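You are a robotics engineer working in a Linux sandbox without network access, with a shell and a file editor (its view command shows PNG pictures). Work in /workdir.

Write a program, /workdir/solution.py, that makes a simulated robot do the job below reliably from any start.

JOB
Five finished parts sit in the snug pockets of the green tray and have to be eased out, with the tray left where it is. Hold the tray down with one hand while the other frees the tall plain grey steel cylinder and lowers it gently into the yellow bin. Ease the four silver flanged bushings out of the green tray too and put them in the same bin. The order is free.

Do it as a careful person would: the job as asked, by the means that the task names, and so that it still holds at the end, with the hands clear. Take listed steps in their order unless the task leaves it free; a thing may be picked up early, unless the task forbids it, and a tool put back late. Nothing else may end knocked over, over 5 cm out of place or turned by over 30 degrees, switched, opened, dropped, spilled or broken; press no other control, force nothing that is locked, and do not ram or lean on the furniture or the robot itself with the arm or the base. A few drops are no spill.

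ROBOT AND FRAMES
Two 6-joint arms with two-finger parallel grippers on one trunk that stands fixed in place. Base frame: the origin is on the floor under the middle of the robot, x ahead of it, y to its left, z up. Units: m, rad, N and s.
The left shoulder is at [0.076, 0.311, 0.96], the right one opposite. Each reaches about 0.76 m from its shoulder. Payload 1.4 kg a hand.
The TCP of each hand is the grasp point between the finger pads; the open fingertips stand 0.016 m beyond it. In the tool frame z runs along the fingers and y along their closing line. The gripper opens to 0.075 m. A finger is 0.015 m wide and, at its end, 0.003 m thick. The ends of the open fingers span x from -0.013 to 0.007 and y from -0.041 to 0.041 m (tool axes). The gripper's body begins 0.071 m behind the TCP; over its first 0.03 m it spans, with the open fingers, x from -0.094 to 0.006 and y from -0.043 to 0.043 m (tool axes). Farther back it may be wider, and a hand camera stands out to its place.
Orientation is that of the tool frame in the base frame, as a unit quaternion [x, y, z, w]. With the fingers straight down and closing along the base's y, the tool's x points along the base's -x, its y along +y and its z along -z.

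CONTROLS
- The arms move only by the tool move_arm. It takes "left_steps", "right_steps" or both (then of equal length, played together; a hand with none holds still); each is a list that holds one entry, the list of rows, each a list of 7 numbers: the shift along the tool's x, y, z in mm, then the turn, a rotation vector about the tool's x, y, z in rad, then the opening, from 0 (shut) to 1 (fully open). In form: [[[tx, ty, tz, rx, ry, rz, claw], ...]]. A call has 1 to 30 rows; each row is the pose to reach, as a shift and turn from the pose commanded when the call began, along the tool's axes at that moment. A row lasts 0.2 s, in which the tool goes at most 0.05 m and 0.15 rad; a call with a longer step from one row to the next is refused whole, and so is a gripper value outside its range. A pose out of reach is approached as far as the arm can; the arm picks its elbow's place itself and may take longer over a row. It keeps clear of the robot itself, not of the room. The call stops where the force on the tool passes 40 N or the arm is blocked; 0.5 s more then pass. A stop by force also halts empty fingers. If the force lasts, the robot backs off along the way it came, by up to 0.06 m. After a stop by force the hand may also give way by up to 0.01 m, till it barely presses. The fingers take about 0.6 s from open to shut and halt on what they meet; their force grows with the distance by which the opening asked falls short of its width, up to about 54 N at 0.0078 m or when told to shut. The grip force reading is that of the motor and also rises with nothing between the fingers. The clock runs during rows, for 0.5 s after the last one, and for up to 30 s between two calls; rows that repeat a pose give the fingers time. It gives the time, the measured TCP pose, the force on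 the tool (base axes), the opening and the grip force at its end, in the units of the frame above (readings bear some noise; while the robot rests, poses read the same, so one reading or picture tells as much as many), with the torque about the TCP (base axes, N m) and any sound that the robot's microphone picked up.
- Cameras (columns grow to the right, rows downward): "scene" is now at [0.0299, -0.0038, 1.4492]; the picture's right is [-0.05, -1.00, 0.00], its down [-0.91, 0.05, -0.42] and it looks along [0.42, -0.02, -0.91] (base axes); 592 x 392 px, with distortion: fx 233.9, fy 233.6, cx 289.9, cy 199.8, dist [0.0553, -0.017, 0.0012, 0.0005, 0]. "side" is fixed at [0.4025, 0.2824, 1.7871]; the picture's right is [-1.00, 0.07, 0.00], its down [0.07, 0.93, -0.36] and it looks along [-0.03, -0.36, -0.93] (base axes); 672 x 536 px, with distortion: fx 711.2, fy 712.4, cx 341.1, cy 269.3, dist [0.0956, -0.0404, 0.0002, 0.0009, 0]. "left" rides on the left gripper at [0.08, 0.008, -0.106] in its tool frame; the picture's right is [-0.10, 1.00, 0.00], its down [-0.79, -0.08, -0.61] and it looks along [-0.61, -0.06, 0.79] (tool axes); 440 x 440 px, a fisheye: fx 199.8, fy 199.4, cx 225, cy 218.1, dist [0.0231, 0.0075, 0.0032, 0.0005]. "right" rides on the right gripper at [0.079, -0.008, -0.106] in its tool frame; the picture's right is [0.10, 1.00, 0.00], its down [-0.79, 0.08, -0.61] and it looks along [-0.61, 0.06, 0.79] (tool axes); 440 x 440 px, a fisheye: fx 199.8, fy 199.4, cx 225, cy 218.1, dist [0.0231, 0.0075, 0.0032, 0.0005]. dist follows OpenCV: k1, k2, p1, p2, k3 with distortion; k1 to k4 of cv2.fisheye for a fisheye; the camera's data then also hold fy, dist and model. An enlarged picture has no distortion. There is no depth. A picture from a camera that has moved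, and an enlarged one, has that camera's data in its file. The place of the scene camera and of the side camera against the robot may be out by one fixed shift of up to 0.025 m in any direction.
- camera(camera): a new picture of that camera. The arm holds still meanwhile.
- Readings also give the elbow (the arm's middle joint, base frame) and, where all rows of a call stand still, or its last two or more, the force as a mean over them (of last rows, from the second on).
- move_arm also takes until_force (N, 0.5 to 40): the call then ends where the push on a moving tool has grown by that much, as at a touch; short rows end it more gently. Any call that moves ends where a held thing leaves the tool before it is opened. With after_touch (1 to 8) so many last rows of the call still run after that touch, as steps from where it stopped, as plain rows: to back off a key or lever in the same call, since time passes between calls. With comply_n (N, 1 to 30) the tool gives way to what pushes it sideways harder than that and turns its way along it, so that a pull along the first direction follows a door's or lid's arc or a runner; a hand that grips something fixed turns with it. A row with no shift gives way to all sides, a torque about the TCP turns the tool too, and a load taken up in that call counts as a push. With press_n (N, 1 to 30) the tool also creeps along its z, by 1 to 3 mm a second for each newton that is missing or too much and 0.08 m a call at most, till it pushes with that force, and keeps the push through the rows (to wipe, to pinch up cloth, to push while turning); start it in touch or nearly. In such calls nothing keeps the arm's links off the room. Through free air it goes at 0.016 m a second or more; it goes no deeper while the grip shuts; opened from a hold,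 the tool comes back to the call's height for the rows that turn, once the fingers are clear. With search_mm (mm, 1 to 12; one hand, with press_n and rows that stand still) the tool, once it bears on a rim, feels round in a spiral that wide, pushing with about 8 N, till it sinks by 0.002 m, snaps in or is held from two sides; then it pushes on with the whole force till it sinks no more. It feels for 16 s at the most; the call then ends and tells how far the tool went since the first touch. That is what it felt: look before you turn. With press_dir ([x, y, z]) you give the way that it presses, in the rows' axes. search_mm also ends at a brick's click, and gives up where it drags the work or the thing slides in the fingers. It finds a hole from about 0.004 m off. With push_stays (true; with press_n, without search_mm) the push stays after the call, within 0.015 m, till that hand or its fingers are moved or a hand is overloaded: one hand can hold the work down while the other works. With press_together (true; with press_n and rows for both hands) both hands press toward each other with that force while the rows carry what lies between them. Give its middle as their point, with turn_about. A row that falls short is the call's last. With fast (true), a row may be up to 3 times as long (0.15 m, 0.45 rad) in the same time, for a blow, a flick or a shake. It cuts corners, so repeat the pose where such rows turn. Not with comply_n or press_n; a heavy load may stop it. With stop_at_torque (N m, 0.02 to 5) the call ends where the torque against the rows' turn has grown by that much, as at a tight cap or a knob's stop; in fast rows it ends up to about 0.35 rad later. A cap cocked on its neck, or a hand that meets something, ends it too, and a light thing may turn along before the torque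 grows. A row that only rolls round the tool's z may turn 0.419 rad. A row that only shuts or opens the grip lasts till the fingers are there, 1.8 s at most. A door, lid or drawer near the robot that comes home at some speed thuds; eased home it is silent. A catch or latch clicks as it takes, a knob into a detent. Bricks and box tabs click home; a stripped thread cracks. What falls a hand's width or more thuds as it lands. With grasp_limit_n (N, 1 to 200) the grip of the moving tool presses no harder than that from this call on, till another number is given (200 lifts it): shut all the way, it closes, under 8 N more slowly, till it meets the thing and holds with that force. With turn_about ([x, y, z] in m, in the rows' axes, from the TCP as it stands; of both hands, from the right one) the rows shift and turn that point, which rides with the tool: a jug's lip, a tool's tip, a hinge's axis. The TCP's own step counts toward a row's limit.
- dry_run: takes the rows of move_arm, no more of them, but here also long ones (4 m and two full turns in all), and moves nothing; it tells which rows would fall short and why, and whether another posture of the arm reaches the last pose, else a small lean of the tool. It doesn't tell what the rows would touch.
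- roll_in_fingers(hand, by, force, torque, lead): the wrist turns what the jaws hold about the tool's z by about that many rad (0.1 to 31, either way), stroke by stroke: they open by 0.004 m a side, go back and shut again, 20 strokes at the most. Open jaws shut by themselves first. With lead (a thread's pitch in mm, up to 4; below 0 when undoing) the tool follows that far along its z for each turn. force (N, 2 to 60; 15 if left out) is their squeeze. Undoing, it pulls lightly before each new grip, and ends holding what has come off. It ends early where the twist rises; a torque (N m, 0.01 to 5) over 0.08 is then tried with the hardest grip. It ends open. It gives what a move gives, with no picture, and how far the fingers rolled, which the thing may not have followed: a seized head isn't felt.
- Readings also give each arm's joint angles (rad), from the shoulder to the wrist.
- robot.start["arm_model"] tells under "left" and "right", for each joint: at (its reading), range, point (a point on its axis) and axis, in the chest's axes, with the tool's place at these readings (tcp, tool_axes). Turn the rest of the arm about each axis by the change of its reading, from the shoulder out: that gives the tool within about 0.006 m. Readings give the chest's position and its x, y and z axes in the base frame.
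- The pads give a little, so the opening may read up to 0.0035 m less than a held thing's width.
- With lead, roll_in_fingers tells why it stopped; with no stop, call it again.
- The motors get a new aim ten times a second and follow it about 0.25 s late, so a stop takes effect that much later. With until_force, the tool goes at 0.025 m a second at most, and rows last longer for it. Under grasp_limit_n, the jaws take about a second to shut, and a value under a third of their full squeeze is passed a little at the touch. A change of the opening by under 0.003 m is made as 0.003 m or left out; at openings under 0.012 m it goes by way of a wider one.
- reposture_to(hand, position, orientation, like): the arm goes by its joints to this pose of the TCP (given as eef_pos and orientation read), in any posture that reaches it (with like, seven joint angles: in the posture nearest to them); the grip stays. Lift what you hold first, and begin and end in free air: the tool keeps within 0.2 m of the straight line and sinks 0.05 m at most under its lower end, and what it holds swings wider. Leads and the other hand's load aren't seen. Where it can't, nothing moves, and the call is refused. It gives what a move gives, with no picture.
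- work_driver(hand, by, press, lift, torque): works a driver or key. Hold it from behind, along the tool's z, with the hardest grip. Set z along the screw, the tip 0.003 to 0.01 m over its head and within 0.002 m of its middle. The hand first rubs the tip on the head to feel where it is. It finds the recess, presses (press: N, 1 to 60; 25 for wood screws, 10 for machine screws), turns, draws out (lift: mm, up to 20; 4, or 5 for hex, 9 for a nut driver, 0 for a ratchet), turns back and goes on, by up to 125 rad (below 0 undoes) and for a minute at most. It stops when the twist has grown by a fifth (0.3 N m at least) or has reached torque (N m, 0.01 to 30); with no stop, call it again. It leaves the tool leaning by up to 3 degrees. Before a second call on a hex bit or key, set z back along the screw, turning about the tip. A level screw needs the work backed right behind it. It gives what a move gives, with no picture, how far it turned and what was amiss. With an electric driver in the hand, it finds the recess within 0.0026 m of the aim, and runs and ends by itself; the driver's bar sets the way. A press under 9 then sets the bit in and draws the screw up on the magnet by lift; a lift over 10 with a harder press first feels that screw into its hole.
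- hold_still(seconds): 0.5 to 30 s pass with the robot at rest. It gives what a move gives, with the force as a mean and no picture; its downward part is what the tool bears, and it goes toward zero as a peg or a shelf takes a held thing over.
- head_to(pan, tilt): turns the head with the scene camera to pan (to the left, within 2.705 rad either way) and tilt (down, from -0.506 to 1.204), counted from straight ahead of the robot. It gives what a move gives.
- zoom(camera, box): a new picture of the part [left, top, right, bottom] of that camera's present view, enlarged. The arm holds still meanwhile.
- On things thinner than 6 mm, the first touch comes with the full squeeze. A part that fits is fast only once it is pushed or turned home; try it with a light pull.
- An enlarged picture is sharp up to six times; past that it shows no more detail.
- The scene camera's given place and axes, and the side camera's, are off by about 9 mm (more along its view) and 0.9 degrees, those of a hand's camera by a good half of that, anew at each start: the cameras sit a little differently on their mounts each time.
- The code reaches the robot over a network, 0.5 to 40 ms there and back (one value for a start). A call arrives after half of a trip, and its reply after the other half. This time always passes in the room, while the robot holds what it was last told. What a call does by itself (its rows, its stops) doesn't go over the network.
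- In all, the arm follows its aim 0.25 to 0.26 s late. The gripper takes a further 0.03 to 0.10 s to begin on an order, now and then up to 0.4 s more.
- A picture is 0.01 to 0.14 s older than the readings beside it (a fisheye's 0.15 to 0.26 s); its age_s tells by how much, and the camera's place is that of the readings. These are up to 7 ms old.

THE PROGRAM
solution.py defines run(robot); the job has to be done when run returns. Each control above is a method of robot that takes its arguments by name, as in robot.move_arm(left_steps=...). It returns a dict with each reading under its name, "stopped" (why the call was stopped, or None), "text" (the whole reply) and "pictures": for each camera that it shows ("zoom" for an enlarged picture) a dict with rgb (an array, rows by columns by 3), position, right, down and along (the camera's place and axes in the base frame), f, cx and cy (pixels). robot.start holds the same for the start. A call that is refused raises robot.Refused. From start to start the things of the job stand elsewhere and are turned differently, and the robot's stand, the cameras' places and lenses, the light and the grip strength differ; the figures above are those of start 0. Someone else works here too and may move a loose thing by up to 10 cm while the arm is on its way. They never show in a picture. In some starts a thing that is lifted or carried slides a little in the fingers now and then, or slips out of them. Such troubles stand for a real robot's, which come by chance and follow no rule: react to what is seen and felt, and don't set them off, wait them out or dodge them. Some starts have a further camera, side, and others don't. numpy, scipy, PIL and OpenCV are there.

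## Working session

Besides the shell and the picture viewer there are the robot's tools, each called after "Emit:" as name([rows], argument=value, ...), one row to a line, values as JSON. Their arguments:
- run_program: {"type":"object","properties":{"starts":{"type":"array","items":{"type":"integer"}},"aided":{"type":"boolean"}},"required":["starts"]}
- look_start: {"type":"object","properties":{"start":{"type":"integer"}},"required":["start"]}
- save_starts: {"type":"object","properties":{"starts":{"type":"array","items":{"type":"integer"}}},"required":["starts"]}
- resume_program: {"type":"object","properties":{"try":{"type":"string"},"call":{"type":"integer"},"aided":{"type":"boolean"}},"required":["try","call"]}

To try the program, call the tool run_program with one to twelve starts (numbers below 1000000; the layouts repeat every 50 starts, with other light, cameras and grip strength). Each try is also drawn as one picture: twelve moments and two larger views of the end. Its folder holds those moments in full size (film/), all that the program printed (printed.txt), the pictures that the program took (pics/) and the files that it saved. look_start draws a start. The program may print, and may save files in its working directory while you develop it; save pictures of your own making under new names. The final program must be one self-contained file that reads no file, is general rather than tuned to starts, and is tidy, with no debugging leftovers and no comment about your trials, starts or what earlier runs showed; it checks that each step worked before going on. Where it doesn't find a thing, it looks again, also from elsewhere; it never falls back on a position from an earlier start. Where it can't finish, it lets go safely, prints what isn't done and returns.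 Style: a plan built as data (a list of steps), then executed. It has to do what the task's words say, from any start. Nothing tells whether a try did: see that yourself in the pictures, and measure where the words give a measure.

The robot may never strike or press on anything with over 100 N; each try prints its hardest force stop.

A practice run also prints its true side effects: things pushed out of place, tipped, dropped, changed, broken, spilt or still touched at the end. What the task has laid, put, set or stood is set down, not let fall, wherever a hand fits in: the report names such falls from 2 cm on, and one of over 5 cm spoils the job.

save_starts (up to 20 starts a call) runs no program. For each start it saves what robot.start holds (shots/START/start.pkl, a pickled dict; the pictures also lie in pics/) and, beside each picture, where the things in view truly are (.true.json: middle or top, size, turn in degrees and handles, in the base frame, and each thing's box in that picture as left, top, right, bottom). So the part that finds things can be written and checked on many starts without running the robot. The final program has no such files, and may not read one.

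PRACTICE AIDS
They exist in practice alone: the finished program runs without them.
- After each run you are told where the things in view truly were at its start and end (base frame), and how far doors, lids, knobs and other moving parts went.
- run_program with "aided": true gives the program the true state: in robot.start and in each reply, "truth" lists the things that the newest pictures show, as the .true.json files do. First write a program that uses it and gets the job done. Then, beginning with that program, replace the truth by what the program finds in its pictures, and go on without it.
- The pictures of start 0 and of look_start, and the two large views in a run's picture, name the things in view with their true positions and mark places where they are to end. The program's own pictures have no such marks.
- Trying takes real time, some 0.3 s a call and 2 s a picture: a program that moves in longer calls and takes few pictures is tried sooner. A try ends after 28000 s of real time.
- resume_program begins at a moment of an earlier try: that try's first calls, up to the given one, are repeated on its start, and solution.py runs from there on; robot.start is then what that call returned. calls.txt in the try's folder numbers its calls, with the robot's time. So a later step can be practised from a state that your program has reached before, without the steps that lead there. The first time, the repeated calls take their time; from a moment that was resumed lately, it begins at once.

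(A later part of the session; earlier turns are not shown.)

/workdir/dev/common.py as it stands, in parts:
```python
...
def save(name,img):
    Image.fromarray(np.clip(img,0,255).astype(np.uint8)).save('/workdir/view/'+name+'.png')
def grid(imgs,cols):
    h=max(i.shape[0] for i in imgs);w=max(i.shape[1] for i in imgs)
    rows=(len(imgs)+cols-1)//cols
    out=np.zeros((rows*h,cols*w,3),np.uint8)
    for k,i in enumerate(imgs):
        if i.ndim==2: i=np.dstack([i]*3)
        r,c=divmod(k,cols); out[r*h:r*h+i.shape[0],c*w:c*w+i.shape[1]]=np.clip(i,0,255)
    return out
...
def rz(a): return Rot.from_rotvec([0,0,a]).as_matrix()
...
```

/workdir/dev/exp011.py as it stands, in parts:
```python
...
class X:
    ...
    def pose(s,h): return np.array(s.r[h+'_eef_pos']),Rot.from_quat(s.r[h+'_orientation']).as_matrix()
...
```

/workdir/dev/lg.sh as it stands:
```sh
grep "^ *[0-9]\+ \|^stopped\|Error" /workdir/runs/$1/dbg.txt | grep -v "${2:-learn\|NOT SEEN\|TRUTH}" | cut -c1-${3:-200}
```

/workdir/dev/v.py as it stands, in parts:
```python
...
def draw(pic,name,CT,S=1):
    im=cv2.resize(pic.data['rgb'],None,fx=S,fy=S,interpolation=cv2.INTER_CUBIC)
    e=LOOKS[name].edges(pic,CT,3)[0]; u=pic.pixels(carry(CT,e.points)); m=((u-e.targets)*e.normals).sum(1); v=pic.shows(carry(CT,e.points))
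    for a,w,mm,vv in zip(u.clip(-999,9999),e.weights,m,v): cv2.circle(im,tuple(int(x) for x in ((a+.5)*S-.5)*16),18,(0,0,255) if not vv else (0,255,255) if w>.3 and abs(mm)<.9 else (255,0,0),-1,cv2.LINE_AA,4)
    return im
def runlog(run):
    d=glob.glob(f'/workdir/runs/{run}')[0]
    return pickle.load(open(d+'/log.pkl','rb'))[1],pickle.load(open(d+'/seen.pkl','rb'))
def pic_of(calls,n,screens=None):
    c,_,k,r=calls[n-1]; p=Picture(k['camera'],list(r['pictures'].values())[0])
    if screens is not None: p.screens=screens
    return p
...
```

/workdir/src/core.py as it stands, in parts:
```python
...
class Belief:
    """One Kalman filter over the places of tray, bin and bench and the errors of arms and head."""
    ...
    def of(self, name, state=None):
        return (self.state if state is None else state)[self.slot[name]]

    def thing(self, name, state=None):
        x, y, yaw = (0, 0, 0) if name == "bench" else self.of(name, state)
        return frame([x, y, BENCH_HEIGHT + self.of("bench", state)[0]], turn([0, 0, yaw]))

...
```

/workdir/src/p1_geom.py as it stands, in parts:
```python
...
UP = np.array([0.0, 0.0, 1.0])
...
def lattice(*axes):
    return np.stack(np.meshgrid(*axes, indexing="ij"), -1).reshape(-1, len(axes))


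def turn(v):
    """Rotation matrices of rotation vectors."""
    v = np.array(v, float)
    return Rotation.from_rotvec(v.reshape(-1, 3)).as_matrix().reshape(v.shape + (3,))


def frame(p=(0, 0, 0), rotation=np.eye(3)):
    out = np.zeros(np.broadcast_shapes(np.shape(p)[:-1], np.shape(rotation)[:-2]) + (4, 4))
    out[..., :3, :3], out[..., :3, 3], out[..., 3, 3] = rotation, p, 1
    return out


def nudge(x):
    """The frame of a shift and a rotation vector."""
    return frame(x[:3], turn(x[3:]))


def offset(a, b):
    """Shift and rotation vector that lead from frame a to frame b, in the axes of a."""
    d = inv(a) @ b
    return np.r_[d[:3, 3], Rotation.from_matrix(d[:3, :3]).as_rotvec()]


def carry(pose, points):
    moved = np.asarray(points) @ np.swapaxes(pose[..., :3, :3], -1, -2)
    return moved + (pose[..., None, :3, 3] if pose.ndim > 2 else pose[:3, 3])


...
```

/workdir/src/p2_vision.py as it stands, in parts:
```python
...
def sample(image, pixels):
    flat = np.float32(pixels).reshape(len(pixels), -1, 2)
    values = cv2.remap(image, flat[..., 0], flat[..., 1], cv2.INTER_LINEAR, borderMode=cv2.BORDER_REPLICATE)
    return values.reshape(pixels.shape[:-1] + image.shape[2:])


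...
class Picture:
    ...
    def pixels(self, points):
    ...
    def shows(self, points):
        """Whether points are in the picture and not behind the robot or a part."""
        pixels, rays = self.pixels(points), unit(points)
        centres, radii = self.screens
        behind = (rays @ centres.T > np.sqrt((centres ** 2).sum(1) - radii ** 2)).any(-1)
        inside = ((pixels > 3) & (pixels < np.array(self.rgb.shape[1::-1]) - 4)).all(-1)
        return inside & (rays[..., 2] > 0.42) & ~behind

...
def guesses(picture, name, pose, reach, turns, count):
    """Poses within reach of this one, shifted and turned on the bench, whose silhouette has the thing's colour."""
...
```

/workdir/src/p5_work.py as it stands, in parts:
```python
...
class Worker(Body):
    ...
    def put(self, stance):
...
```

```bash
cd /workdir/dev; cat > q.py <<'E'
from v import *
np.set_printoptions(precision=3)
calls,seen=runlog('019_start12')
for n in range(50,59):
    c,_,k,r=calls[n-1]; h='right'
    print(n,c,np.array(k[h+'_steps'][0][-1]) if c=='move_arm' else '',r['t'],r[h+'_eef_pos'],np.array(r[h+'_joint angles']),r[h+'_contact_force'],r[h+'_moment'],r[h+'_finger_gap'],'L',r['left_contact_force'],r['left_eef_pos'])
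E
python q.py; cd ..; bash dev/lg.sh 019_start10 | tail -12; bash dev/lg.sh 019_start19 TRUTH| sed -n 3,40p; cd dev; python v.py 019_start19 "cam=='right' and name=='tray'"
```

```text
50 move_arm [-4.736  2.792 -0.858 -0.002 -0.006 -0.004  0.8  ] 96.1 [0.3244, 0.298, 0.7772] [1.161 1.178 0.    1.028 0.058 1.6   0.03 ] [-2.9, -6.8, 1.8] [0.07, -0.04, 0.01] 0.06 L [-0.6, -0.5, 7.0] [0.2275, 0.3997, 0.7358]
51 move_arm [ 0.  0. -0.  0.  0.  0.  0.] 97.4 [0.3246, 0.2985, 0.7775] [1.161 1.182 0.    1.018 0.065 1.604 0.03 ] [-1.5, -4.5, 1.5] [0.08, 0.05, 0.01] 0.0444 L [-1.3, -0.5, 6.6] [0.2275, 0.3997, 0.7358]
52 move_arm [-112.57     0.911  -44.192   -0.002   -0.234    0.008    0.   ] 101.2 [0.3247, 0.2952, 0.7894] [1.159 1.155 0.    1.007 0.122 1.604 0.031] [-1.2, -1.9, 1.0] [-0.16, 0.2, 0.03] 0.0444 L [-0.6, -0.4, -0.3] [0.228, 0.4, 0.7361]
53 reposture_to  101.9 [0.3246, 0.295, 0.7892] [1.159 1.155 0.    1.007 0.122 1.602 0.035] [0.8, 1.2, -0.3] [-0.02, 0.08, 0.01] 0.0444 L [-0.5, 0.5, 1.6] [0.228, 0.4, 0.7361]
54 move_arm [-123.126    1.511  -62.218   -0.008   -0.222    0.011    0.   ] 104.6 [0.3135, 0.2704, 0.7931] [1.157 1.115 0.    0.995 0.309 1.599 0.035] [0.3, 1.6, -5.3] [0.01, -0.01, 0.0] 0.0446 L [-0.2, -0.8, 2.8] [0.228, 0.3999, 0.7361]
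55 reposture_to  105.3 [0.3125, 0.2704, 0.7918] [1.159 1.115 0.    0.998 0.305 1.597 0.035] [2.0, 4.0, -2.6] [0.06, 0.03, -0.03] 0.0444 L [-0.3, -0.2, 0.3] [0.228, 0.4, 0.7361]
56 move_arm [-101.927    2.341  -66.883   -0.008   -0.199    0.007    0.   ] 108.0 [0.3023, 0.2462, 0.7965] [1.157 1.093 0.    0.965 0.487 1.595 0.035] [0.3, 0.3, -6.4] [0.16, -0.07, -0.02] 0.0444 L [-0.9, 0.8, 0.6] [0.228, 0.4, 0.7361]
57 reposture_to  108.7 [0.2973, 0.2334, 0.7778] [1.155 1.114 0.    0.977 0.517 1.593 0.035] [4.8, 12.3, -2.9] [-0.06, -0.03, -0.07] 0.0446 L [0.4, 0.0, 0.5] [0.228, 0.3999, 0.7361]
58 move_arm [-66.191  -0.166 -72.551  -0.001  -0.098   0.005   0.   ] 110.8 [0.298, 0.2342, 0.8319] [1.155 1.052 0.    0.876 0.675 1.593 0.035] [-0.1, 0.2, -8.8] [0.11, -0.06, -0.03] 0.0444 L [0.1, -0.3, 1.3] [0.228, 0.4, 0.7361]
 38   slide left z 40.2 err [ 0.4  0.5 -0.1] defl [  1. -13.  -3.  -7.  -0.  -1.] F [2.4, -0.1, -1.4] gap 0.0
 39   slide left z 20.2 err [-0.9 -0.5  1.7] defl [  2.  12.  16. -23.  -6.   5.] F [4.1, 0.4, 1.8] gap 0.0
 46  travel right t 79.0 err [0.6 0.5 2.4] gap 0.06
 49   slide right z 113.9 err [-1.8 -2.3 -9.4] defl [  5. -24.   8. -11.  -7.  10.] F [5.9, 5.5, -2.5] gap 0.06
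 50   slide right z 86.9 err [-0.5  0.3  1.1] defl [  2.  12.  14. -16.  -3.   4.] F [-0.1, 0.1, 1.1] gap 0.06
 52   slide right z 48.9 err [0.3 0.1 2.7] defl [ 0. 16.  7. -9.  5. -1.] F [-0.5, 0.4, 1.1] gap 0.06
 53   slide right z 48.9 err [ 0.1 -0.1  1.9] defl [ -0.  15.   5. -11.   4.   0.] F [-2.2, -3.2, 1.5] gap 0.06
 54 SETBACK move_arm was refused: row 1 steps farther than a row can; nothing moved
 54 SETBACK move_arm was refused: row 1 steps farther than a row can; nothing moved
 54 SETBACK move_arm was refused: row 1 steps farther than a row can; nothing moved
 54 SETBACK move_arm was refused: row 1 steps farther than a row can; nothing moved
 54 SETBACK move_arm was refused: row 1 steps farther than a row can; nothing moved
 13  travel left t 15.3 err [-1.2 -0.9  0.5] gap 0.0749
 15    learn left tray True 122 0.62 news [-6.9  2.3  1.8] left [-0.4  0.4 -0.2] thing [5.4 5.5 0.3]
 16  travel left t 18.9 err [-1.   0.3 -0.8] gap 0.0749
 17    learn left bin True 151 0.98 news [-4.1  0.8 -4.3] left [-0.8 -0.1 -0.9] thing [ 2.5 -0.9  0.6]
 18  travel left t 25.6 err [ 1.2  0.9 -0.2] gap 0.0749
 19  travel right t 30.3 err [-0.8 -0.4 -0.2] gap 0.0749
 21    learn right bin True 133 0.95 news [ 1.8 -0.6  2.1] left [-1.   0.4 -0.2] thing [3.9 1.  0.7]
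 22  travel right t 33.8 err [-1.1  1.3  0. ] gap 0.0749
 23    learn right tray True 123 0.62 news [-0.8 -2.2 -0.5] left [ 0.4 -0.2  0.3] thing [-1.  -1.1 -0.1]
 24  travel right t 40.5 err [ 0.3  0.8 -0.1] gap 0.0749
 25    learn scene tray True 160 0.86 news [-2.6  3.  -6.6] left [-3.7  2.4 -5.5] thing [-0.  0.  0.]
 25    learn scene bin True 150 0.94 news [18.9 -9.6 17.8] left [17.6 -8.5 16.3] thing [-0.1 -0.2 -0.1]
 25 ROUTE steel cylinder tray | left tray [75.8 25.2  4. ] tilt 25 side 0 cost 2.1 | right tray [-75.8  25.2   4. ] tilt 30 side 0 cost 2.1 | right bin [  0.  -25.8   4. ] tilt 30 side 0 cost 1.5 2.2s
 27  travel left t 50.0 err [-0.2 -0.4  0.8] gap 0.0
 28    learn scene tray True 145 0.85 news [-5.7  2.7 -5.5] left [-6.1  2.4 -5.1] thing [-0.  -0.1  0. ]
 28    learn scene bin True 153 0.96 news [18.4 -8.9 17.2] left [17.5 -8.1 16.2] thing [-0.  -0.1 -0. ]
 29    learn left tray True 129 0.91 news [-1.3 -3.1  2.7] left [ 0.  -0.1  0. ] thing [-0.7  0.4  0.2]
 30   slide left z 80.2 err [ 0.  -0.6 -1. ] defl [ -4. -13.   7.  -2.   6.   5.] F [3.8, -1.2, -1.3] gap 0.0
 31   slide left z 40.2 err [-0.1  1.3 -0.7] defl [-2.  8. 10. -9.  4. -1.] F [3.8, -1.8, 0.8] gap 0.0
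 32    learn left tray True 103 0.91 news [-2.  -1.   1.2] left [-0.2 -0.1  0. ] thing [-0.3  0.3  0.4]
 33   slide left z 20.2 err [-0.7  0.3  1. ] defl [-0. 15.  4. -6.  1.  2.] F [0.4, 0.8, 3.0] gap 0.0
 39    learn scene tray True 104 0.79 news [ 0.4  2.2 -7.1] left [ 0.   2.1 -6.8] thing [-0.  -0.1  0. ]
 39    learn scene bin True 97 0.97 news [ 0.8 18.5 -1.4] left [ 0.8 16.1 -0.7] thing [0.  0.4 0.1]
 40  travel right t 68.9 err [1.7 0.6 3.2] gap 0.0601
 41    learn scene tray True 99 0.80 news [ 4.6  3.3 -8. ] left [ 4.   3.2 -7.6] thing [-0. -0.  0.]
 41    learn scene bin True 74 0.99 news [3.2 5.5 3.1] left [3.3 5.3 3.1] thing [ 0.1  0.1 -0. ]
 42    NOT SEEN right tray
 42 SETBACK the right hand does not see the tray
 43    learn scene tray True 98 0.78 news [ 2.9  2.7 -6.9] left [ 2.5  2.6 -6.6] thing [-0. -0.  0.]
 43    learn scene bin True 84 0.94 news [ 2.1 14.6  0. ] left [ 2.2 13.2  0.4] thing [0.  0.2 0. ]
 43 ROUTE steel cylinder tray | left tray [75.8 25.2  4. ] tilt 25 side 0 cost 0.5 | right tray [-75.8  25.2   4. ] tilt 30 side 0 cost 2.3 | right bin [  0.  -25.8   4. ] tilt 30 side 0 cost 1.5 2.3s
 44  travel right t 74.0 err [-0.4  0.3  0.2] gap 0.0601
 45    learn scene tray True 92 0.75 news [ 1.5  2.5 -6.5] left [ 1.1  2.4 -6.3] thing [-0. -0.  0.]
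 45    learn scene bin True 90 0.94 news [-0.5 14.3 -2.3] left [-0.3 12.6 -1.8] thing [-0.   0.2  0. ]
 46    NOT SEEN right tray
 46 SETBACK the right hand does not see the tray
 47    learn scene tray True 93 0.78 news [ 2.5  2.5 -5.3] left [ 2.2  2.4 -5.1] thing [-0. -0.  0.]
 47    learn scene bin True 91 0.95 news [-0.7 12.5 -2.3] left [-0.6 11.2 -2. ] thing [-0.   0.1  0. ]
```

View /workdir/view/a.png

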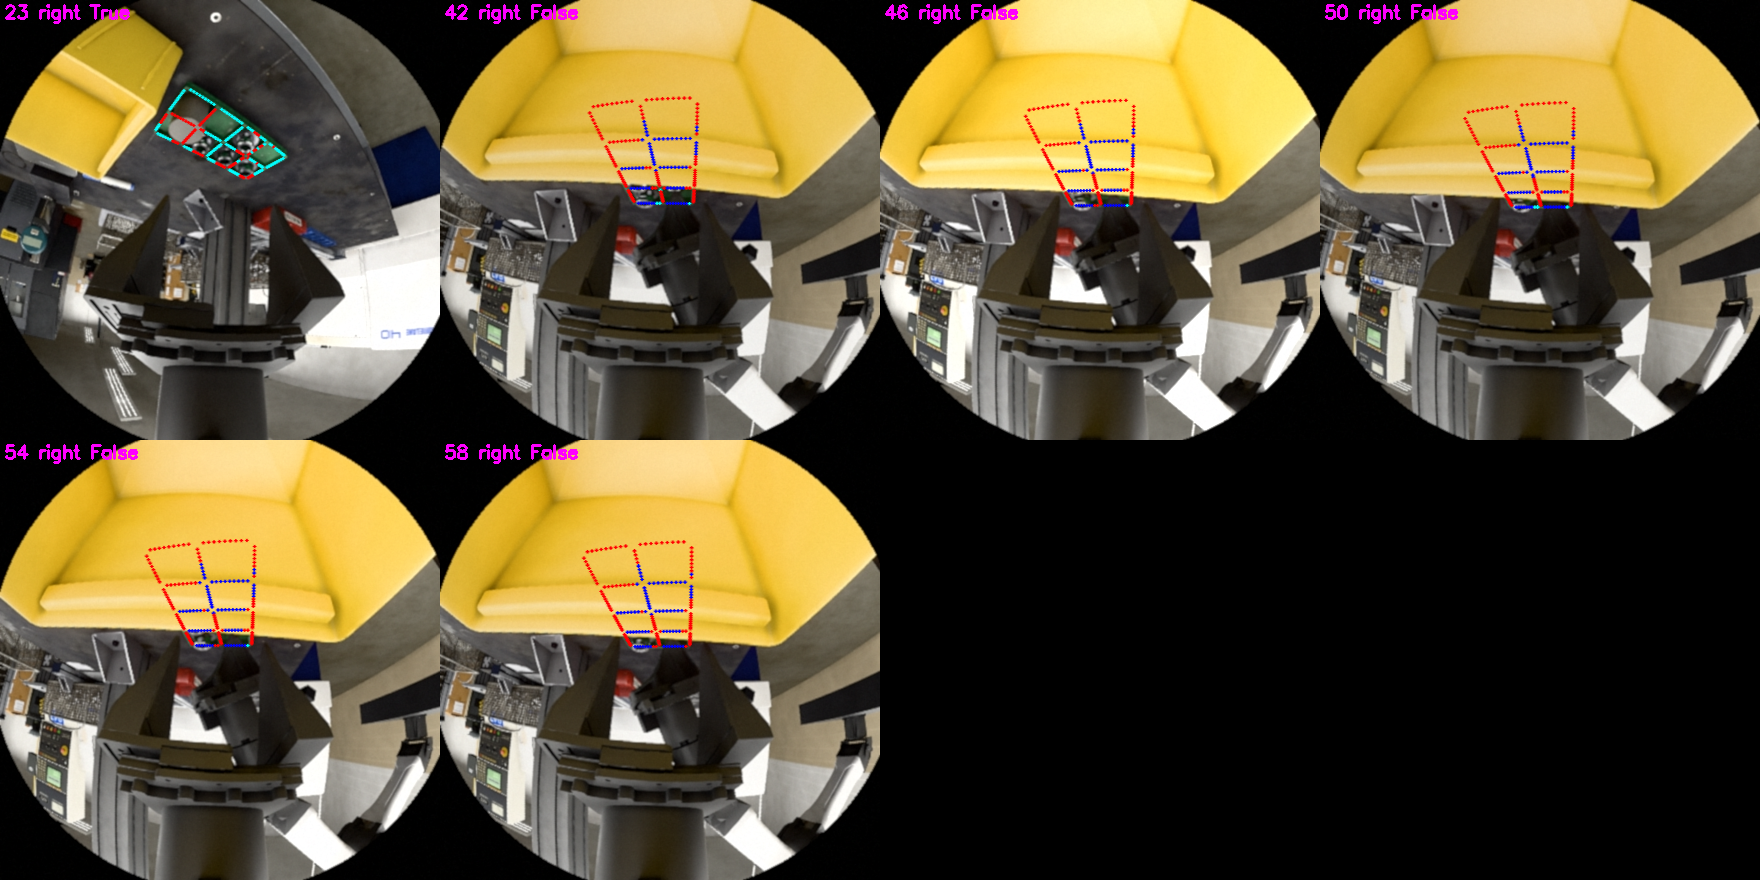

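```bash
cd /workdir/dev; cat > q.py <<'E'
from v import *
np.set_printoptions(precision=3)
calls,seen=runlog('019_start12')
for t in calls[-2][3]['truth']:
    if t['name'] in('flanged bushing','steel blank'): print(t)
# offsets between aim and measured pose
for d in sorted(glob.glob('/workdir/runs/01[789]_*')):
    calls,seen=runlog(os.path.basename(d)); aim={}; worst=(0,0)
    for n,(c,_,k,r) in enumerate(calls):
        if c=='reposture_to': aim[k['hand']]=frame(k['position'],Rotation.from_quat(k['orientation']).as_matrix())
        if c=='move_arm':
            h=list(k)[0][:-6]
            if h in aim:
                aim[h]=aim[h]@nudge(np.array(k[h+'_steps'][0][-1][:6])/[1000,1000,1000,1,1,1])
                if not r['stopped']: worst=max(worst,(round(norm(aim[h][:3,3]-r[h+'_eef_pos']),4),n+1))
    print(os.path.basename(d),worst,end='; ')
calls,seen=runlog('019_start12'); a=pic_of(calls,101).data['rgb'][30:200,250:440]
calls,seen=runlog('019_start4'); ims=[cv2.resize(a,None,fx=4,fy=4,interpolation=cv2.INTER_CUBIC)]
es=[e for e in seen if e['foot'] and pic_of(calls,e['call']).camera in e['foot'] and e['call']>85]
for e in es[:7:6]: ims.append(cv2.resize(pic_of(calls,e['call']).data['rgb'][130:250,170:290],None,fx=6,fy=6,interpolation=cv2.INTER_CUBIC))
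save('a',grid(ims,3))
E
python q.py
```

```text
{'name': 'steel blank', 'centre': [0.477, 0.038, 0.749], 'size': [0.045, 0.045, 0.06], 'yaw': -66.0, 'tilt': 0, 'foot_top_z': [0.719, 0.779]}
{'name': 'flanged bushing', 'centre': [0.267, 0.363, 0.732], 'size': [0.044, 0.044, 0.026], 'yaw': -45.0, 'tilt': 0, 'foot_top_z': [0.719, 0.745]}
{'name': 'flanged bushing', 'centre': [0.302, 0.399, 0.732], 'size': [0.044, 0.044, 0.026], 'yaw': -45.0, 'tilt': 0, 'foot_top_z': [0.719, 0.745]}
{'name': 'flanged bushing', 'centre': [0.344, 0.368, 0.739], 'size': [0.044, 0.044, 0.026], 'yaw': -50.0, 'tilt': 20, 'foot_top_z': [0.718, 0.759]}
{'name': 'flanged bushing', 'centre': [0.267, 0.435, 0.732], 'size': [0.044, 0.044, 0.026], 'yaw': -45.0, 'tilt': 0, 'foot_top_z': [0.719, 0.745]}
017_start0 (np.float64(0.0478), 196); 017_start1 (np.float64(0.0462), 182); 017_start2 (np.float64(0.0531), 57); 017_start3 (np.float64(0.0616), 54); 018_start10 (np.float64(0.0069), 11); 018_start11 (np.float64(0.0119), 29); 018_start12 (np.float64(0.0097), 23); 018_start16 (np.float64(0.0096), 29); 018_start19 (0, 0); 018_start21 (np.float64(0.0099), 17); 018_start23 (np.float64(0.0112), 17); 018_start4 (np.float64(0.0104), 29); 018_start6 (np.float64(0.0393), 47); 018_start7 (np.float64(0.0443), 49); 018_start8 (np.float64(0.0501), 54); 018_start9 (np.float64(0.0664), 49); 019_start10 (np.float64(0.0294), 41); 019_start11 (np.float64(0.0417), 53); 019_start12 (np.float64(0.0767), 63); 019_start16 (np.float64(0.0835), 62); 019_start19 (np.float64(0.0346), 35); 019_start21 (0, 0); 019_start23 (np.float64(0.0074), 37); 019_start26 (np.float64(0.0559), 53); 019_start4 (np.float64(0.0865), 51); 019_start6 (np.float64(0.0673), 62); 
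```

View /workdir/view/a.png

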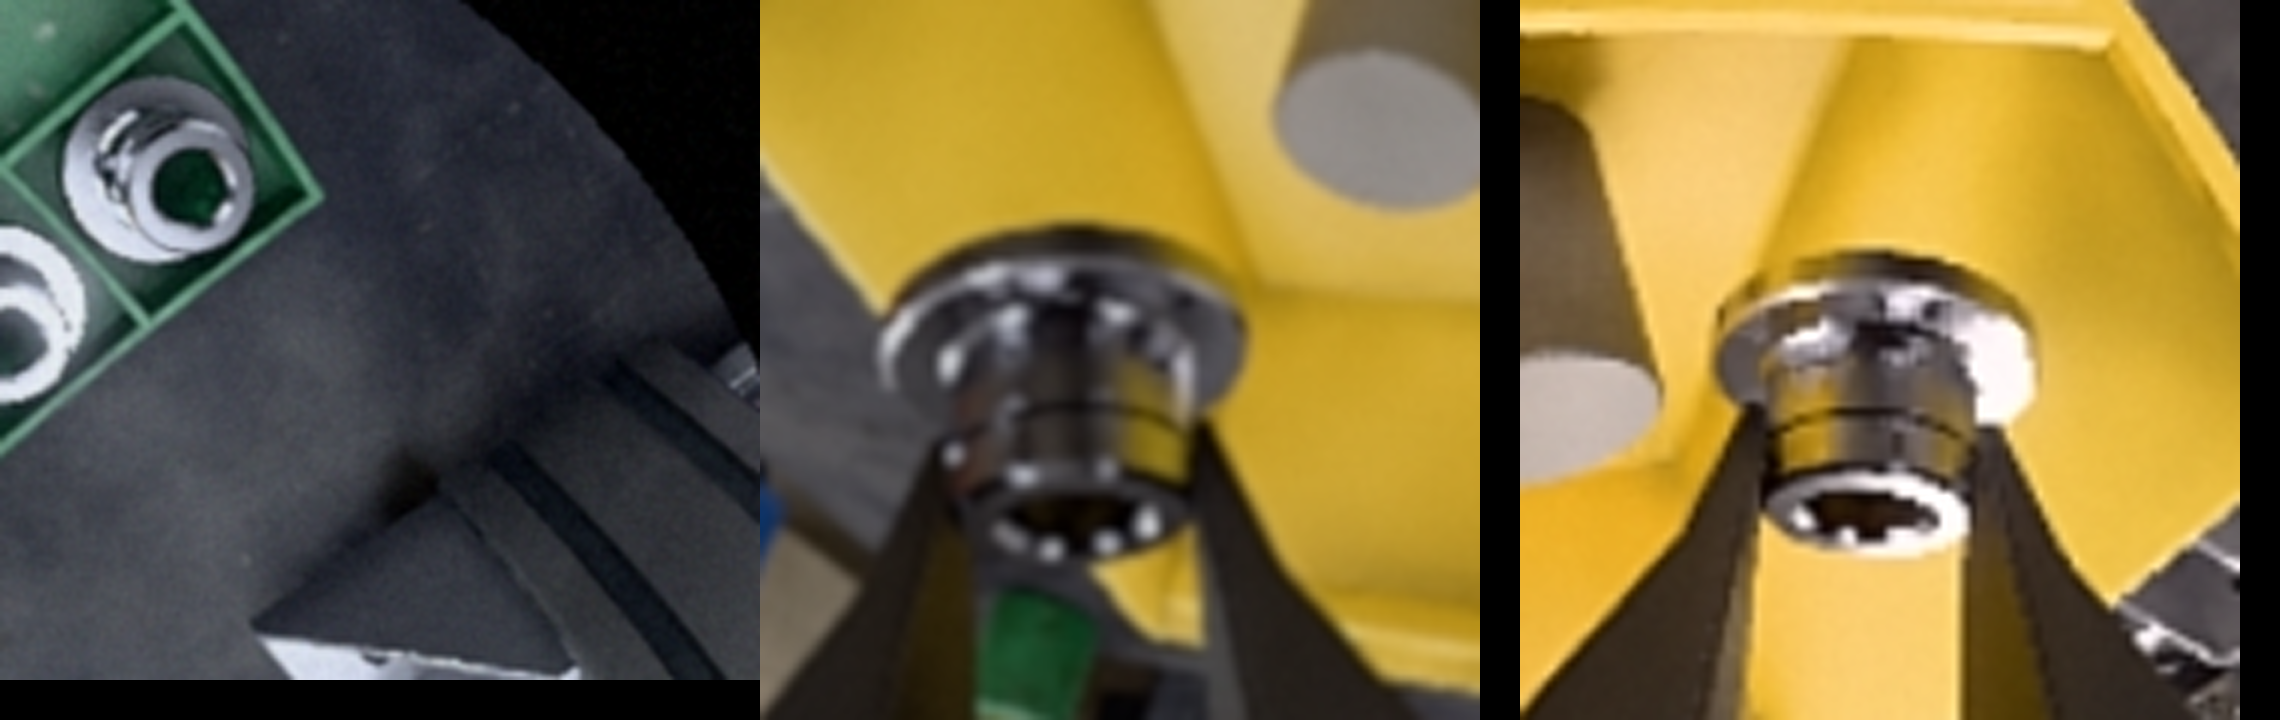

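```bash
cd /workdir; bash dev/lg.sh 019_start21 TRUTH | head -4; grep ROUTE runs/019_start11/dbg.txt runs/019_start6/dbg.txt runs/019_start16/dbg.txt -h | sed 's/flanged bushing/B/; s/  */ /g'; cd dev; cat t3.py; cat par.sh; cat > q.py <<'E'
from v import *
calls,seen=runlog('019_start21')
b=Belief(); ims=[]
for n0,n,name in ((10,11,'tray'),(10,12,'bin')):
    pic=pic_of(calls,n0); view=pic_of(calls,n)
    middle=inv(pic.pose)@b.thing('bench')@frame([.4,0,0])
    g=guesses(pic,name,middle,.55,np.radians(range(0,180,10)),1)[0]; b.put(name,pic.pose@g); print(b.of(name)*[1000,1000,57.3])
    e=inv(view.pose)@b.thing(name)
    poses=guesses(view,name,e,.04,np.radians(range(-20,21,4)),3); poses+=[p@frame(rotation=turn(UP*np.pi)) for p in poses]
    for p in poses[:1]:
        ims.append(draw(view,name,p))
save('a',grid(ims+[pic.data['rgb']],3))
E
python q.py
```

```text
 26 SETBACK the tray and the bin are not both in sight
 35    learn scene tray True 141 0.71 news [  2.7  -5.8 -19.8] left [ 0.2  0.1 -0.3] thing [-5.9 -2.6  1. ]
 39    learn scene tray True 179 0.90 news [ 2.4 -3.8 -1. ] left [ 0.  -0.7  0.5] thing [-4.5 -1.2 -0. ]
 43    learn scene tray True 177 0.89 news [1.1 1.6 1. ] left [ 0.7  0.7 -0.3] thing [ 3.6 -0.3 -0. ]
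 30 ROUTE steel cylinder tray | left tray [75.8 25.2 4. ] tilt 25 side -19 cost 2.3 | right tray [-75.8 25.2 4. ] tilt 10 side 0 cost 0.3 | right bin [-35. -25.8 4. ] tilt 10 side 0 cost 1.1 4.5s
 73 ROUTE B tray | left tray [75.8 25.2 4. ] tilt 25 side -19 cost 0.6 | right tray [-25.2 -25.2 4. ] tilt 30 side 0 cost 2.3 | right bin [-17.5 -77.5 4. ] tilt 30 side -10 cost 2.3 6.1s
105 ROUTE B tray | right tray [-75.8 -25.2 4. ] tilt 25 side 19 cost 2.2 | left tray [25.2 25.2 4. ] tilt 40 side 0 cost 2.2 | left bench [489.2 -70.5 0. ] tilt 40 side 0 cost 9.3 5.1s
147 ROUTE B bench | left bench [567. 78.9 0. ] tilt 40 side 0 cost 1.1 | left bench [489.2 -70.5 0. ] tilt 40 side 0 cost 9.3 3.6s
180 ROUTE B bench | right bench [492.1 -73.1 0. ] tilt 10 side 0 cost 1.1 | right bin [17.5 77.5 4. ] tilt 10 side 0 cost 2.1 3.7s
216 ROUTE B tray | right tray [-75.8 25.2 4. ] tilt 25 side 19 cost 2.4 | left tray [ 25.2 -25.2 4. ] tilt 30 side 0 cost 2.3 | left bench [563.8 -19.9 0. ] tilt 30 side 0 cost 9.1 4.6s
256 ROUTE B bench | left bench [567.4 79.3 0. ] tilt 40 side 0 cost 1.1 | left bench [489.2 -70.5 0. ] tilt 40 side 0 cost 9.1 2.2s
287 ROUTE B bench | right bench [489.9 -71.4 0. ] tilt 10 side 0 cost 1.1 | right bin [35. -8.6 4. ] tilt 10 side 10 cost 2.0 2.1s
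323 ROUTE B tray | right tray [-75.8 25.2 4. ] tilt 25 side 19 cost 2.0 | left tray [ 75.8 -25.2 4. ] tilt 30 side 0 cost 1.7 | left bench [563.8 -19.9 0. ] tilt 30 side 0 cost 9.2 1.3s
360 ROUTE B bench | left bench [564.3 79. 0. ] tilt 40 side 0 cost 1.0 | left bench [489.2 -70.5 0. ] tilt 40 side 0 cost 9.1 0.6s
392 ROUTE B bench | right bench [491. -71.8 0. ] tilt 10 side 0 cost 1.1 | right bin [35. -8.6 4. ] tilt 10 side 10 cost 2.0 0.6s
 37 ROUTE steel cylinder tray | left tray [75.8 25.2 4. ] tilt 25 side -19 cost 2.3 | right tray [-75.8 25.2 4. ] tilt 30 side 0 cost 0.6 | right bin [ 0. -8.6 4. ] tilt 30 side 0 cost 1.4 2.7s
 83 ROUTE B tray | left tray [75.8 25.2 4. ] tilt 25 side -19 cost 0.8 | right tray [-25.2 -25.2 4. ] tilt 40 side 0 cost 3.4 | right bin [-17.5 -77.5 4. ] tilt 40 side -10 cost 3.0 2.3s
119 ROUTE B tray | left tray [75.8 25.2 4. ] tilt 25 side -24 cost 4.0 | right tray [25.2 25.2 4. ] tilt 48 side 0 cost 3.4 | right bench [651.8 -77. 0. ] tilt 48 side 0 cost 16.5 2.0s
165 ROUTE B bench | right bench [653.3 -74.5 0. ] tilt 48 side 0 cost 3.1 | right bench [651.8 -77. 0. ] tilt 48 side 0 cost 16.6 1.5s
194 ROUTE B bench | right bench [652.1 -75.4 0. ] tilt 48 side 0 cost 3.2 | right bench [651.8 -77. 0. ] tilt 48 side 0 cost 16.6 1.5s
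223 ROUTE B bench | right bench [656.1 -75.8 0. ] tilt 48 side 0 cost 3.4 | right bench [651.8 -77. 0. ] tilt 48 side 0 cost 16.8 1.6s
251 ROUTE B bench | right bench [650. -77.4 0. ] tilt 48 side 0 cost 3.5 | right bench [651.8 -77. 0. ] tilt 48 side 0 cost 16.8 1.6s
 37 ROUTE steel cylinder tray | left tray [75.8 25.2 4. ] tilt 25 side 0 cost 2.0 | right tray [-75.8 25.2 4. ] tilt 40 side 0 cost 1.0 | right bin [ 0. 25.8 4. ] tilt 40 side 0 cost 2.5 2.2s
 81 ROUTE B tray | right tray [-75.8 25.2 4. ] tilt 35 side 25 cost 3.6 | left tray [-25.2 -25.2 4. ] tilt 48 side 0 cost 4.1 | left bin [-17.5 -60.3 4. ] tilt 48 side -10 cost 13.5 1.7s
133 ROUTE B tray | right tray [-75.8 25.2 4. ] tilt 35 side 25 cost 3.0 | left tray [ 25.2 -25.2 4. ] tilt 30 side 0 cost 2.7 | left bench [617.5 114.9 0. ] tilt 30 side 0 cost 23.7 0.9s
179 ROUTE B bench | left bench [619.4 113.6 0. ] tilt 30 side 0 cost 1.0 | left bench [617.5 114.9 0. ] tilt 30 side 0 cost 23.7 0.7s
206 ROUTE B bench | left bench [621.3 114.4 0. ] tilt 40 side 0 cost 1.0 | left bench [617.5 114.9 0. ] tilt 40 side 0 cost 23.8 0.7s
from common import *
import sys,time
for f in('p1_geom','p3_belief','p4_plan'): exec(open(f'../src/{f}.py').read())
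def world(s):
    st,th=load(s); B=Belief(); t=thing(th,'pocket tray'); b=thing(th,'parts bin')
    B.put('tray',frame(t['centre'],rz(np.radians(t['yaw'])))); B.put('bin',frame(b['centre'],rz(np.radians(b['yaw']))))
    parts=[Part(k,'tray',np.array([i*PITCH/2,j*PITCH/2,FLOOR])) for k,i,j in((CYLINDER,3,-1),(BUSHING,1,1),(BUSHING,-1,-1),(BUSHING,-1,1),(BUSHING,-3,1))]
    arms={h:Arm(joints=angles(h,frame([.22,.42*k,1.02],rz(.6*k)@DOWNWARD))) for h,k in SIDE.items()}
    P=Planner(B,arms,parts); P.fence_off_background()
    sp=carry(B.thing('tray'),lattice(np.arange(-.1,.35,.03),np.arange(-.085,.13,.03),[0]))
    ok=(distance(block(B.thing('tray'),-TRAY/2,TRAY/2),sp)>0.033)&(distance(block(B.thing('bin'),-BIN/2,BIN/2),sp)>0.04)
    P.bench_spots=sp[ok]*[1,1,0]
    return B,P,parts,arms
if __name__=='__main__':
  for s in eval(sys.argv[1]):
    try: B,P,parts,arms=world(s)
    except IndexError: print(s,'no truth'); continue
    t0=time.time(); out=[]
    for p in parts:
        txt=''
        try:
          while p.on!='bin':
            hold,grip,goal=P.route(p)
            for a in arms.values(): a.load=0
            if hold:
                same=arms[hold.hand].stance is not None and arms[hold.hand].stance.pose is hold.pose
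                arms[hold.hand].load=-5; arms[hold.hand].stance=hold; txt+='=' if same else 'h%d'%np.degrees(hold.tilt+.001)
            arms[grip.hand].stance=None
            txt+='%s%d(%.0f)'%(grip.hand[0].upper(),np.degrees(grip.tilt+.001),goal.cost)
            p.on=goal.thing;p.spot=goal.spot
        except Setback as e: txt+='FAIL'+str([(len(P.grips(h,p,p.on,p.spot)),len(P.bin_stances(h,p)),len(P.holds(OTHER[h]))) for h in SIDE]); p.on='lost'
        out.append(txt)
    print(s,' | '.join(out),'%.0fs'%(time.time()-t0),flush=True)
export OMP_NUM_THREADS=1 OPENBLAS_NUM_THREADS=1; timeout 560 python $1 "range(0,50,2)" > o1.txt 2>&1 & timeout 560 python $1 "range(1,50,2)" > o2.txt 2>&1; wait; sort -n -s o1.txt o2.txt
[528. 168.  80.]
[ 512. -120.   20.]
```

View /workdir/view/a.png

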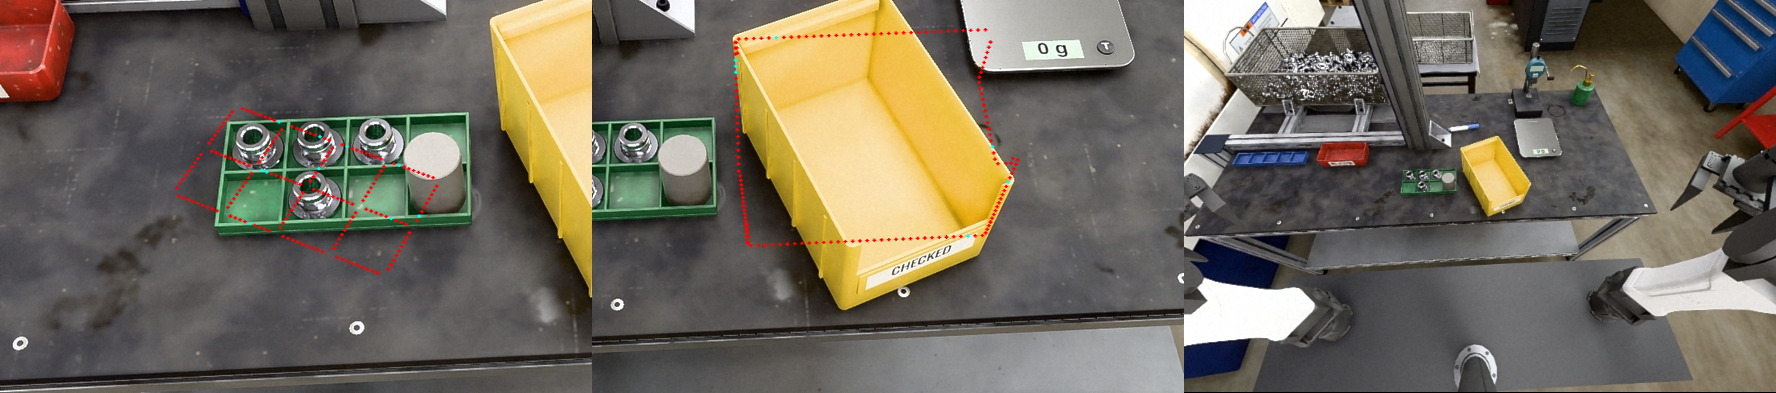

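```bash
cd /workdir/dev; cat > q.py <<'E'
from v import *
ims=[]
for run in ('019_start21','019_start12'):
    calls,seen=runlog(run)
    for n in (10,11,12):
        p=pic_of(calls,n); ims.append(np.uint8(np.dstack([p.yellow,p.green,0*p.green])*255))
calls,seen=runlog('019_start21'); p=pic_of(calls,12); print(p.rgb[150,260],p.rgb[60,230],p.rgb[100,340],p.rgb[150,180],p.rgb[330,100]); p=pic_of(calls,11); print(p.rgb[200,250],p.rgb[195,370],p.rgb[230,300],p.rgb[300,300])
save('a',grid(ims,3))
E
python q.py
```

```text
[252. 223. 166.] [246. 205. 113.] [242. 195.  75.] [193. 161.  40.] [86. 85. 82.]
[103. 164. 120.] [129. 169. 136.] [ 67. 113.  79.] [94. 91. 91.]
```

View /workdir/view/a.png

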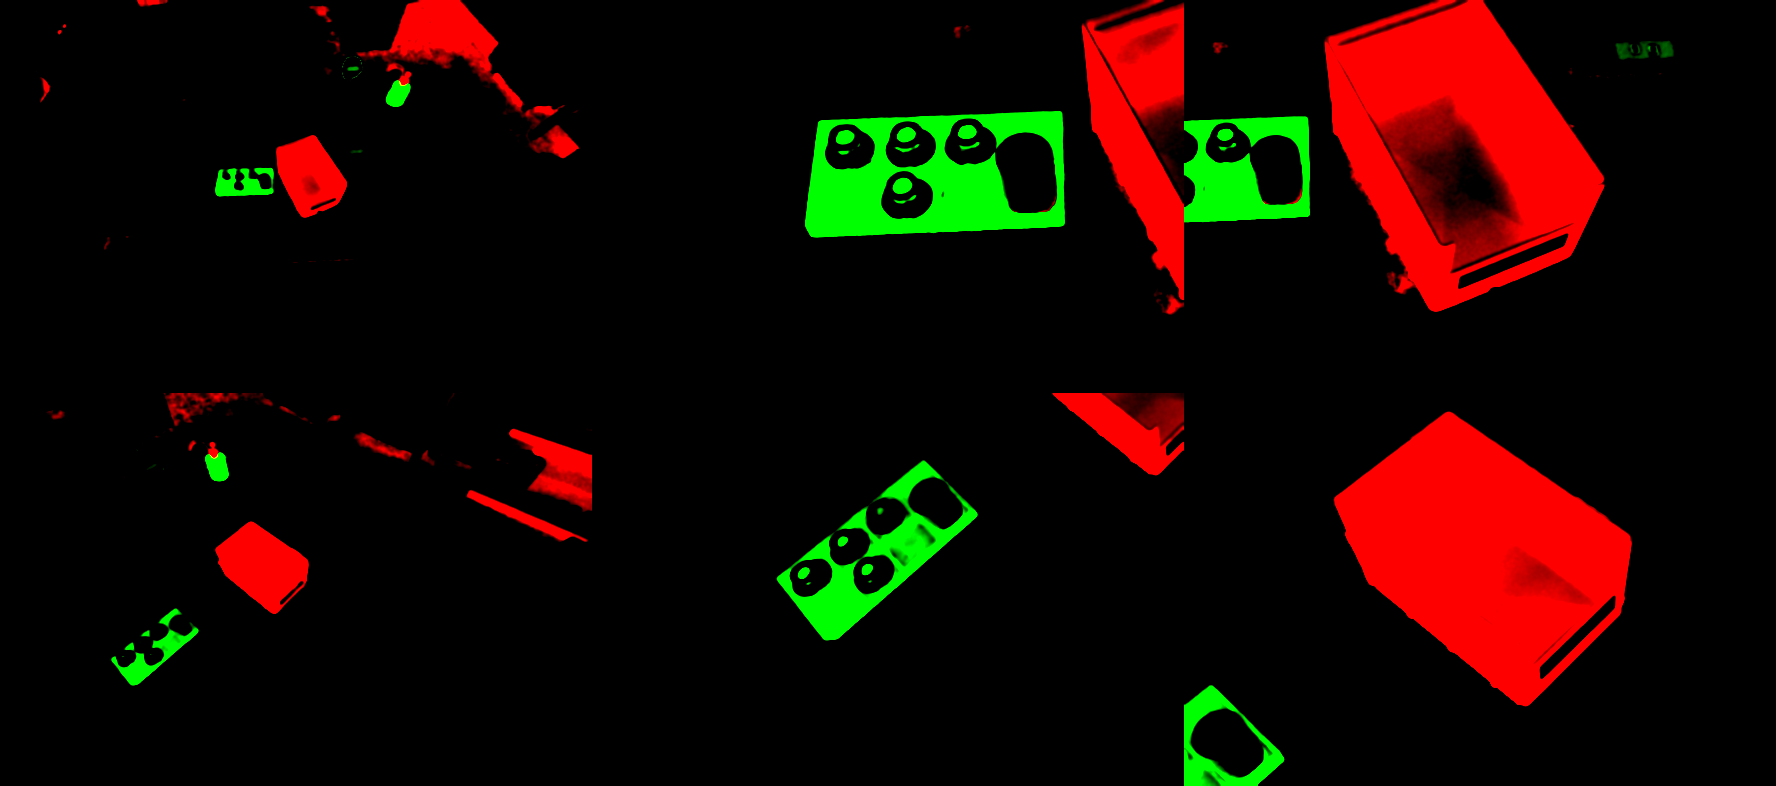

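```bash
cd /workdir/dev; cat > q.py <<'E'
from v import *
calls,seen=runlog('019_start21')
b=Belief(); pic=pic_of(calls,10); view=pic_of(calls,11); name='tray'
print(pic.pose[:3,3]*1000, {k:v for k,v in view.data.items() if k!='rgb'}); print(calls[8][2], calls[8][3]['head pan, tilt'], pic.data['age_s'])
b.put('tray',frame([.52,.142,0],rz(np.pi/2))); e=inv(view.pose)@b.thing(name)
ims=[draw(view,name,e)]
for g in guesses(view,name,e,.04,np.radians(range(-20,21,4)),3): print(offset(e,g)*[1000,1000,1000,57,57,57])
wide=np.arange(-42,43)*.004; ground=carry(e,lattice(wide,wide,[.012])).reshape(85,-1,3)
ev=np.float32((2*sample(view.green,view.pixels(ground))-.7)*view.shows(ground)); ims.append(cv2.resize(ev*100+100,None,fx=4,fy=4))
save('a',grid(ims,3))
E
python q.py; sed -n '/^def guesses/,/^def sight/p' ../src/p2_vision.py
```

```text
[  39.1   -4.2 1456.5] {'position': array([ 0. , -0. ,  1.5]), 'right': array([-0.1, -1. ,  0. ]), 'down': array([-0.9,  0. , -0.5]), 'along': array([ 0.5, -0. , -0.9]), 'f': 1026.2, 'cx': 551.5, 'cy': 257.4, 'age_s': 0.031}
{'pan': -0.05, 'tilt': 1.05} [-0.051, 1.051] 0.03
[ 32.  -12.   -0.    0.   -0.  -19.9]
[ 24. -24.  -0.  -0.   0.   0.]
[28.  4.  0.  0.  0. -8.]
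def guesses(picture, name, pose, reach, turns, count):
    """Poses within reach of this one, shifted and turned on the bench, whose silhouette has the thing's colour."""
    look, cell = LOOKS[name], 0.004
    half = int(look.extent / cell)
    own, wide = (np.arange(-n, n + 1) * cell for n in (half, half + int(reach / cell)))
    ground = carry(pose, lattice(wide, wide, [look.level])).reshape(len(wide), -1, 3)
    evidence = np.float32((2 * sample(getattr(picture, look.colour), picture.pixels(ground)) - 0.7) * picture.shows(ground))
    scores = []
    for angle in turns:
        inside = look.hits(inv(pose)[:3, 3] @ turn(UP * angle), lattice(own, own, [look.level]) @ turn(UP * angle))
        inside = np.float32(inside).reshape(len(own), -1)
        scores.append(cv2.matchTemplate(evidence, 2 * inside - cv2.dilate(inside, np.ones((7, 7))), cv2.TM_CCORR))
    scores, found = np.ravel(scores), []
    places = lattice(turns, wide[half:-half], wide[half:-half])
    for _ in range(count):
        angle, x, y = place = places[scores.argmax()]
        scores[norm((places - place) * [0.06, 1, 1], axis=1) < 0.018] = -np.inf
        found.append(pose @ frame([x, y, 0], turn(UP * angle)))
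    return found


def sight(picture, name, poses, least=45, share=0.6):
```

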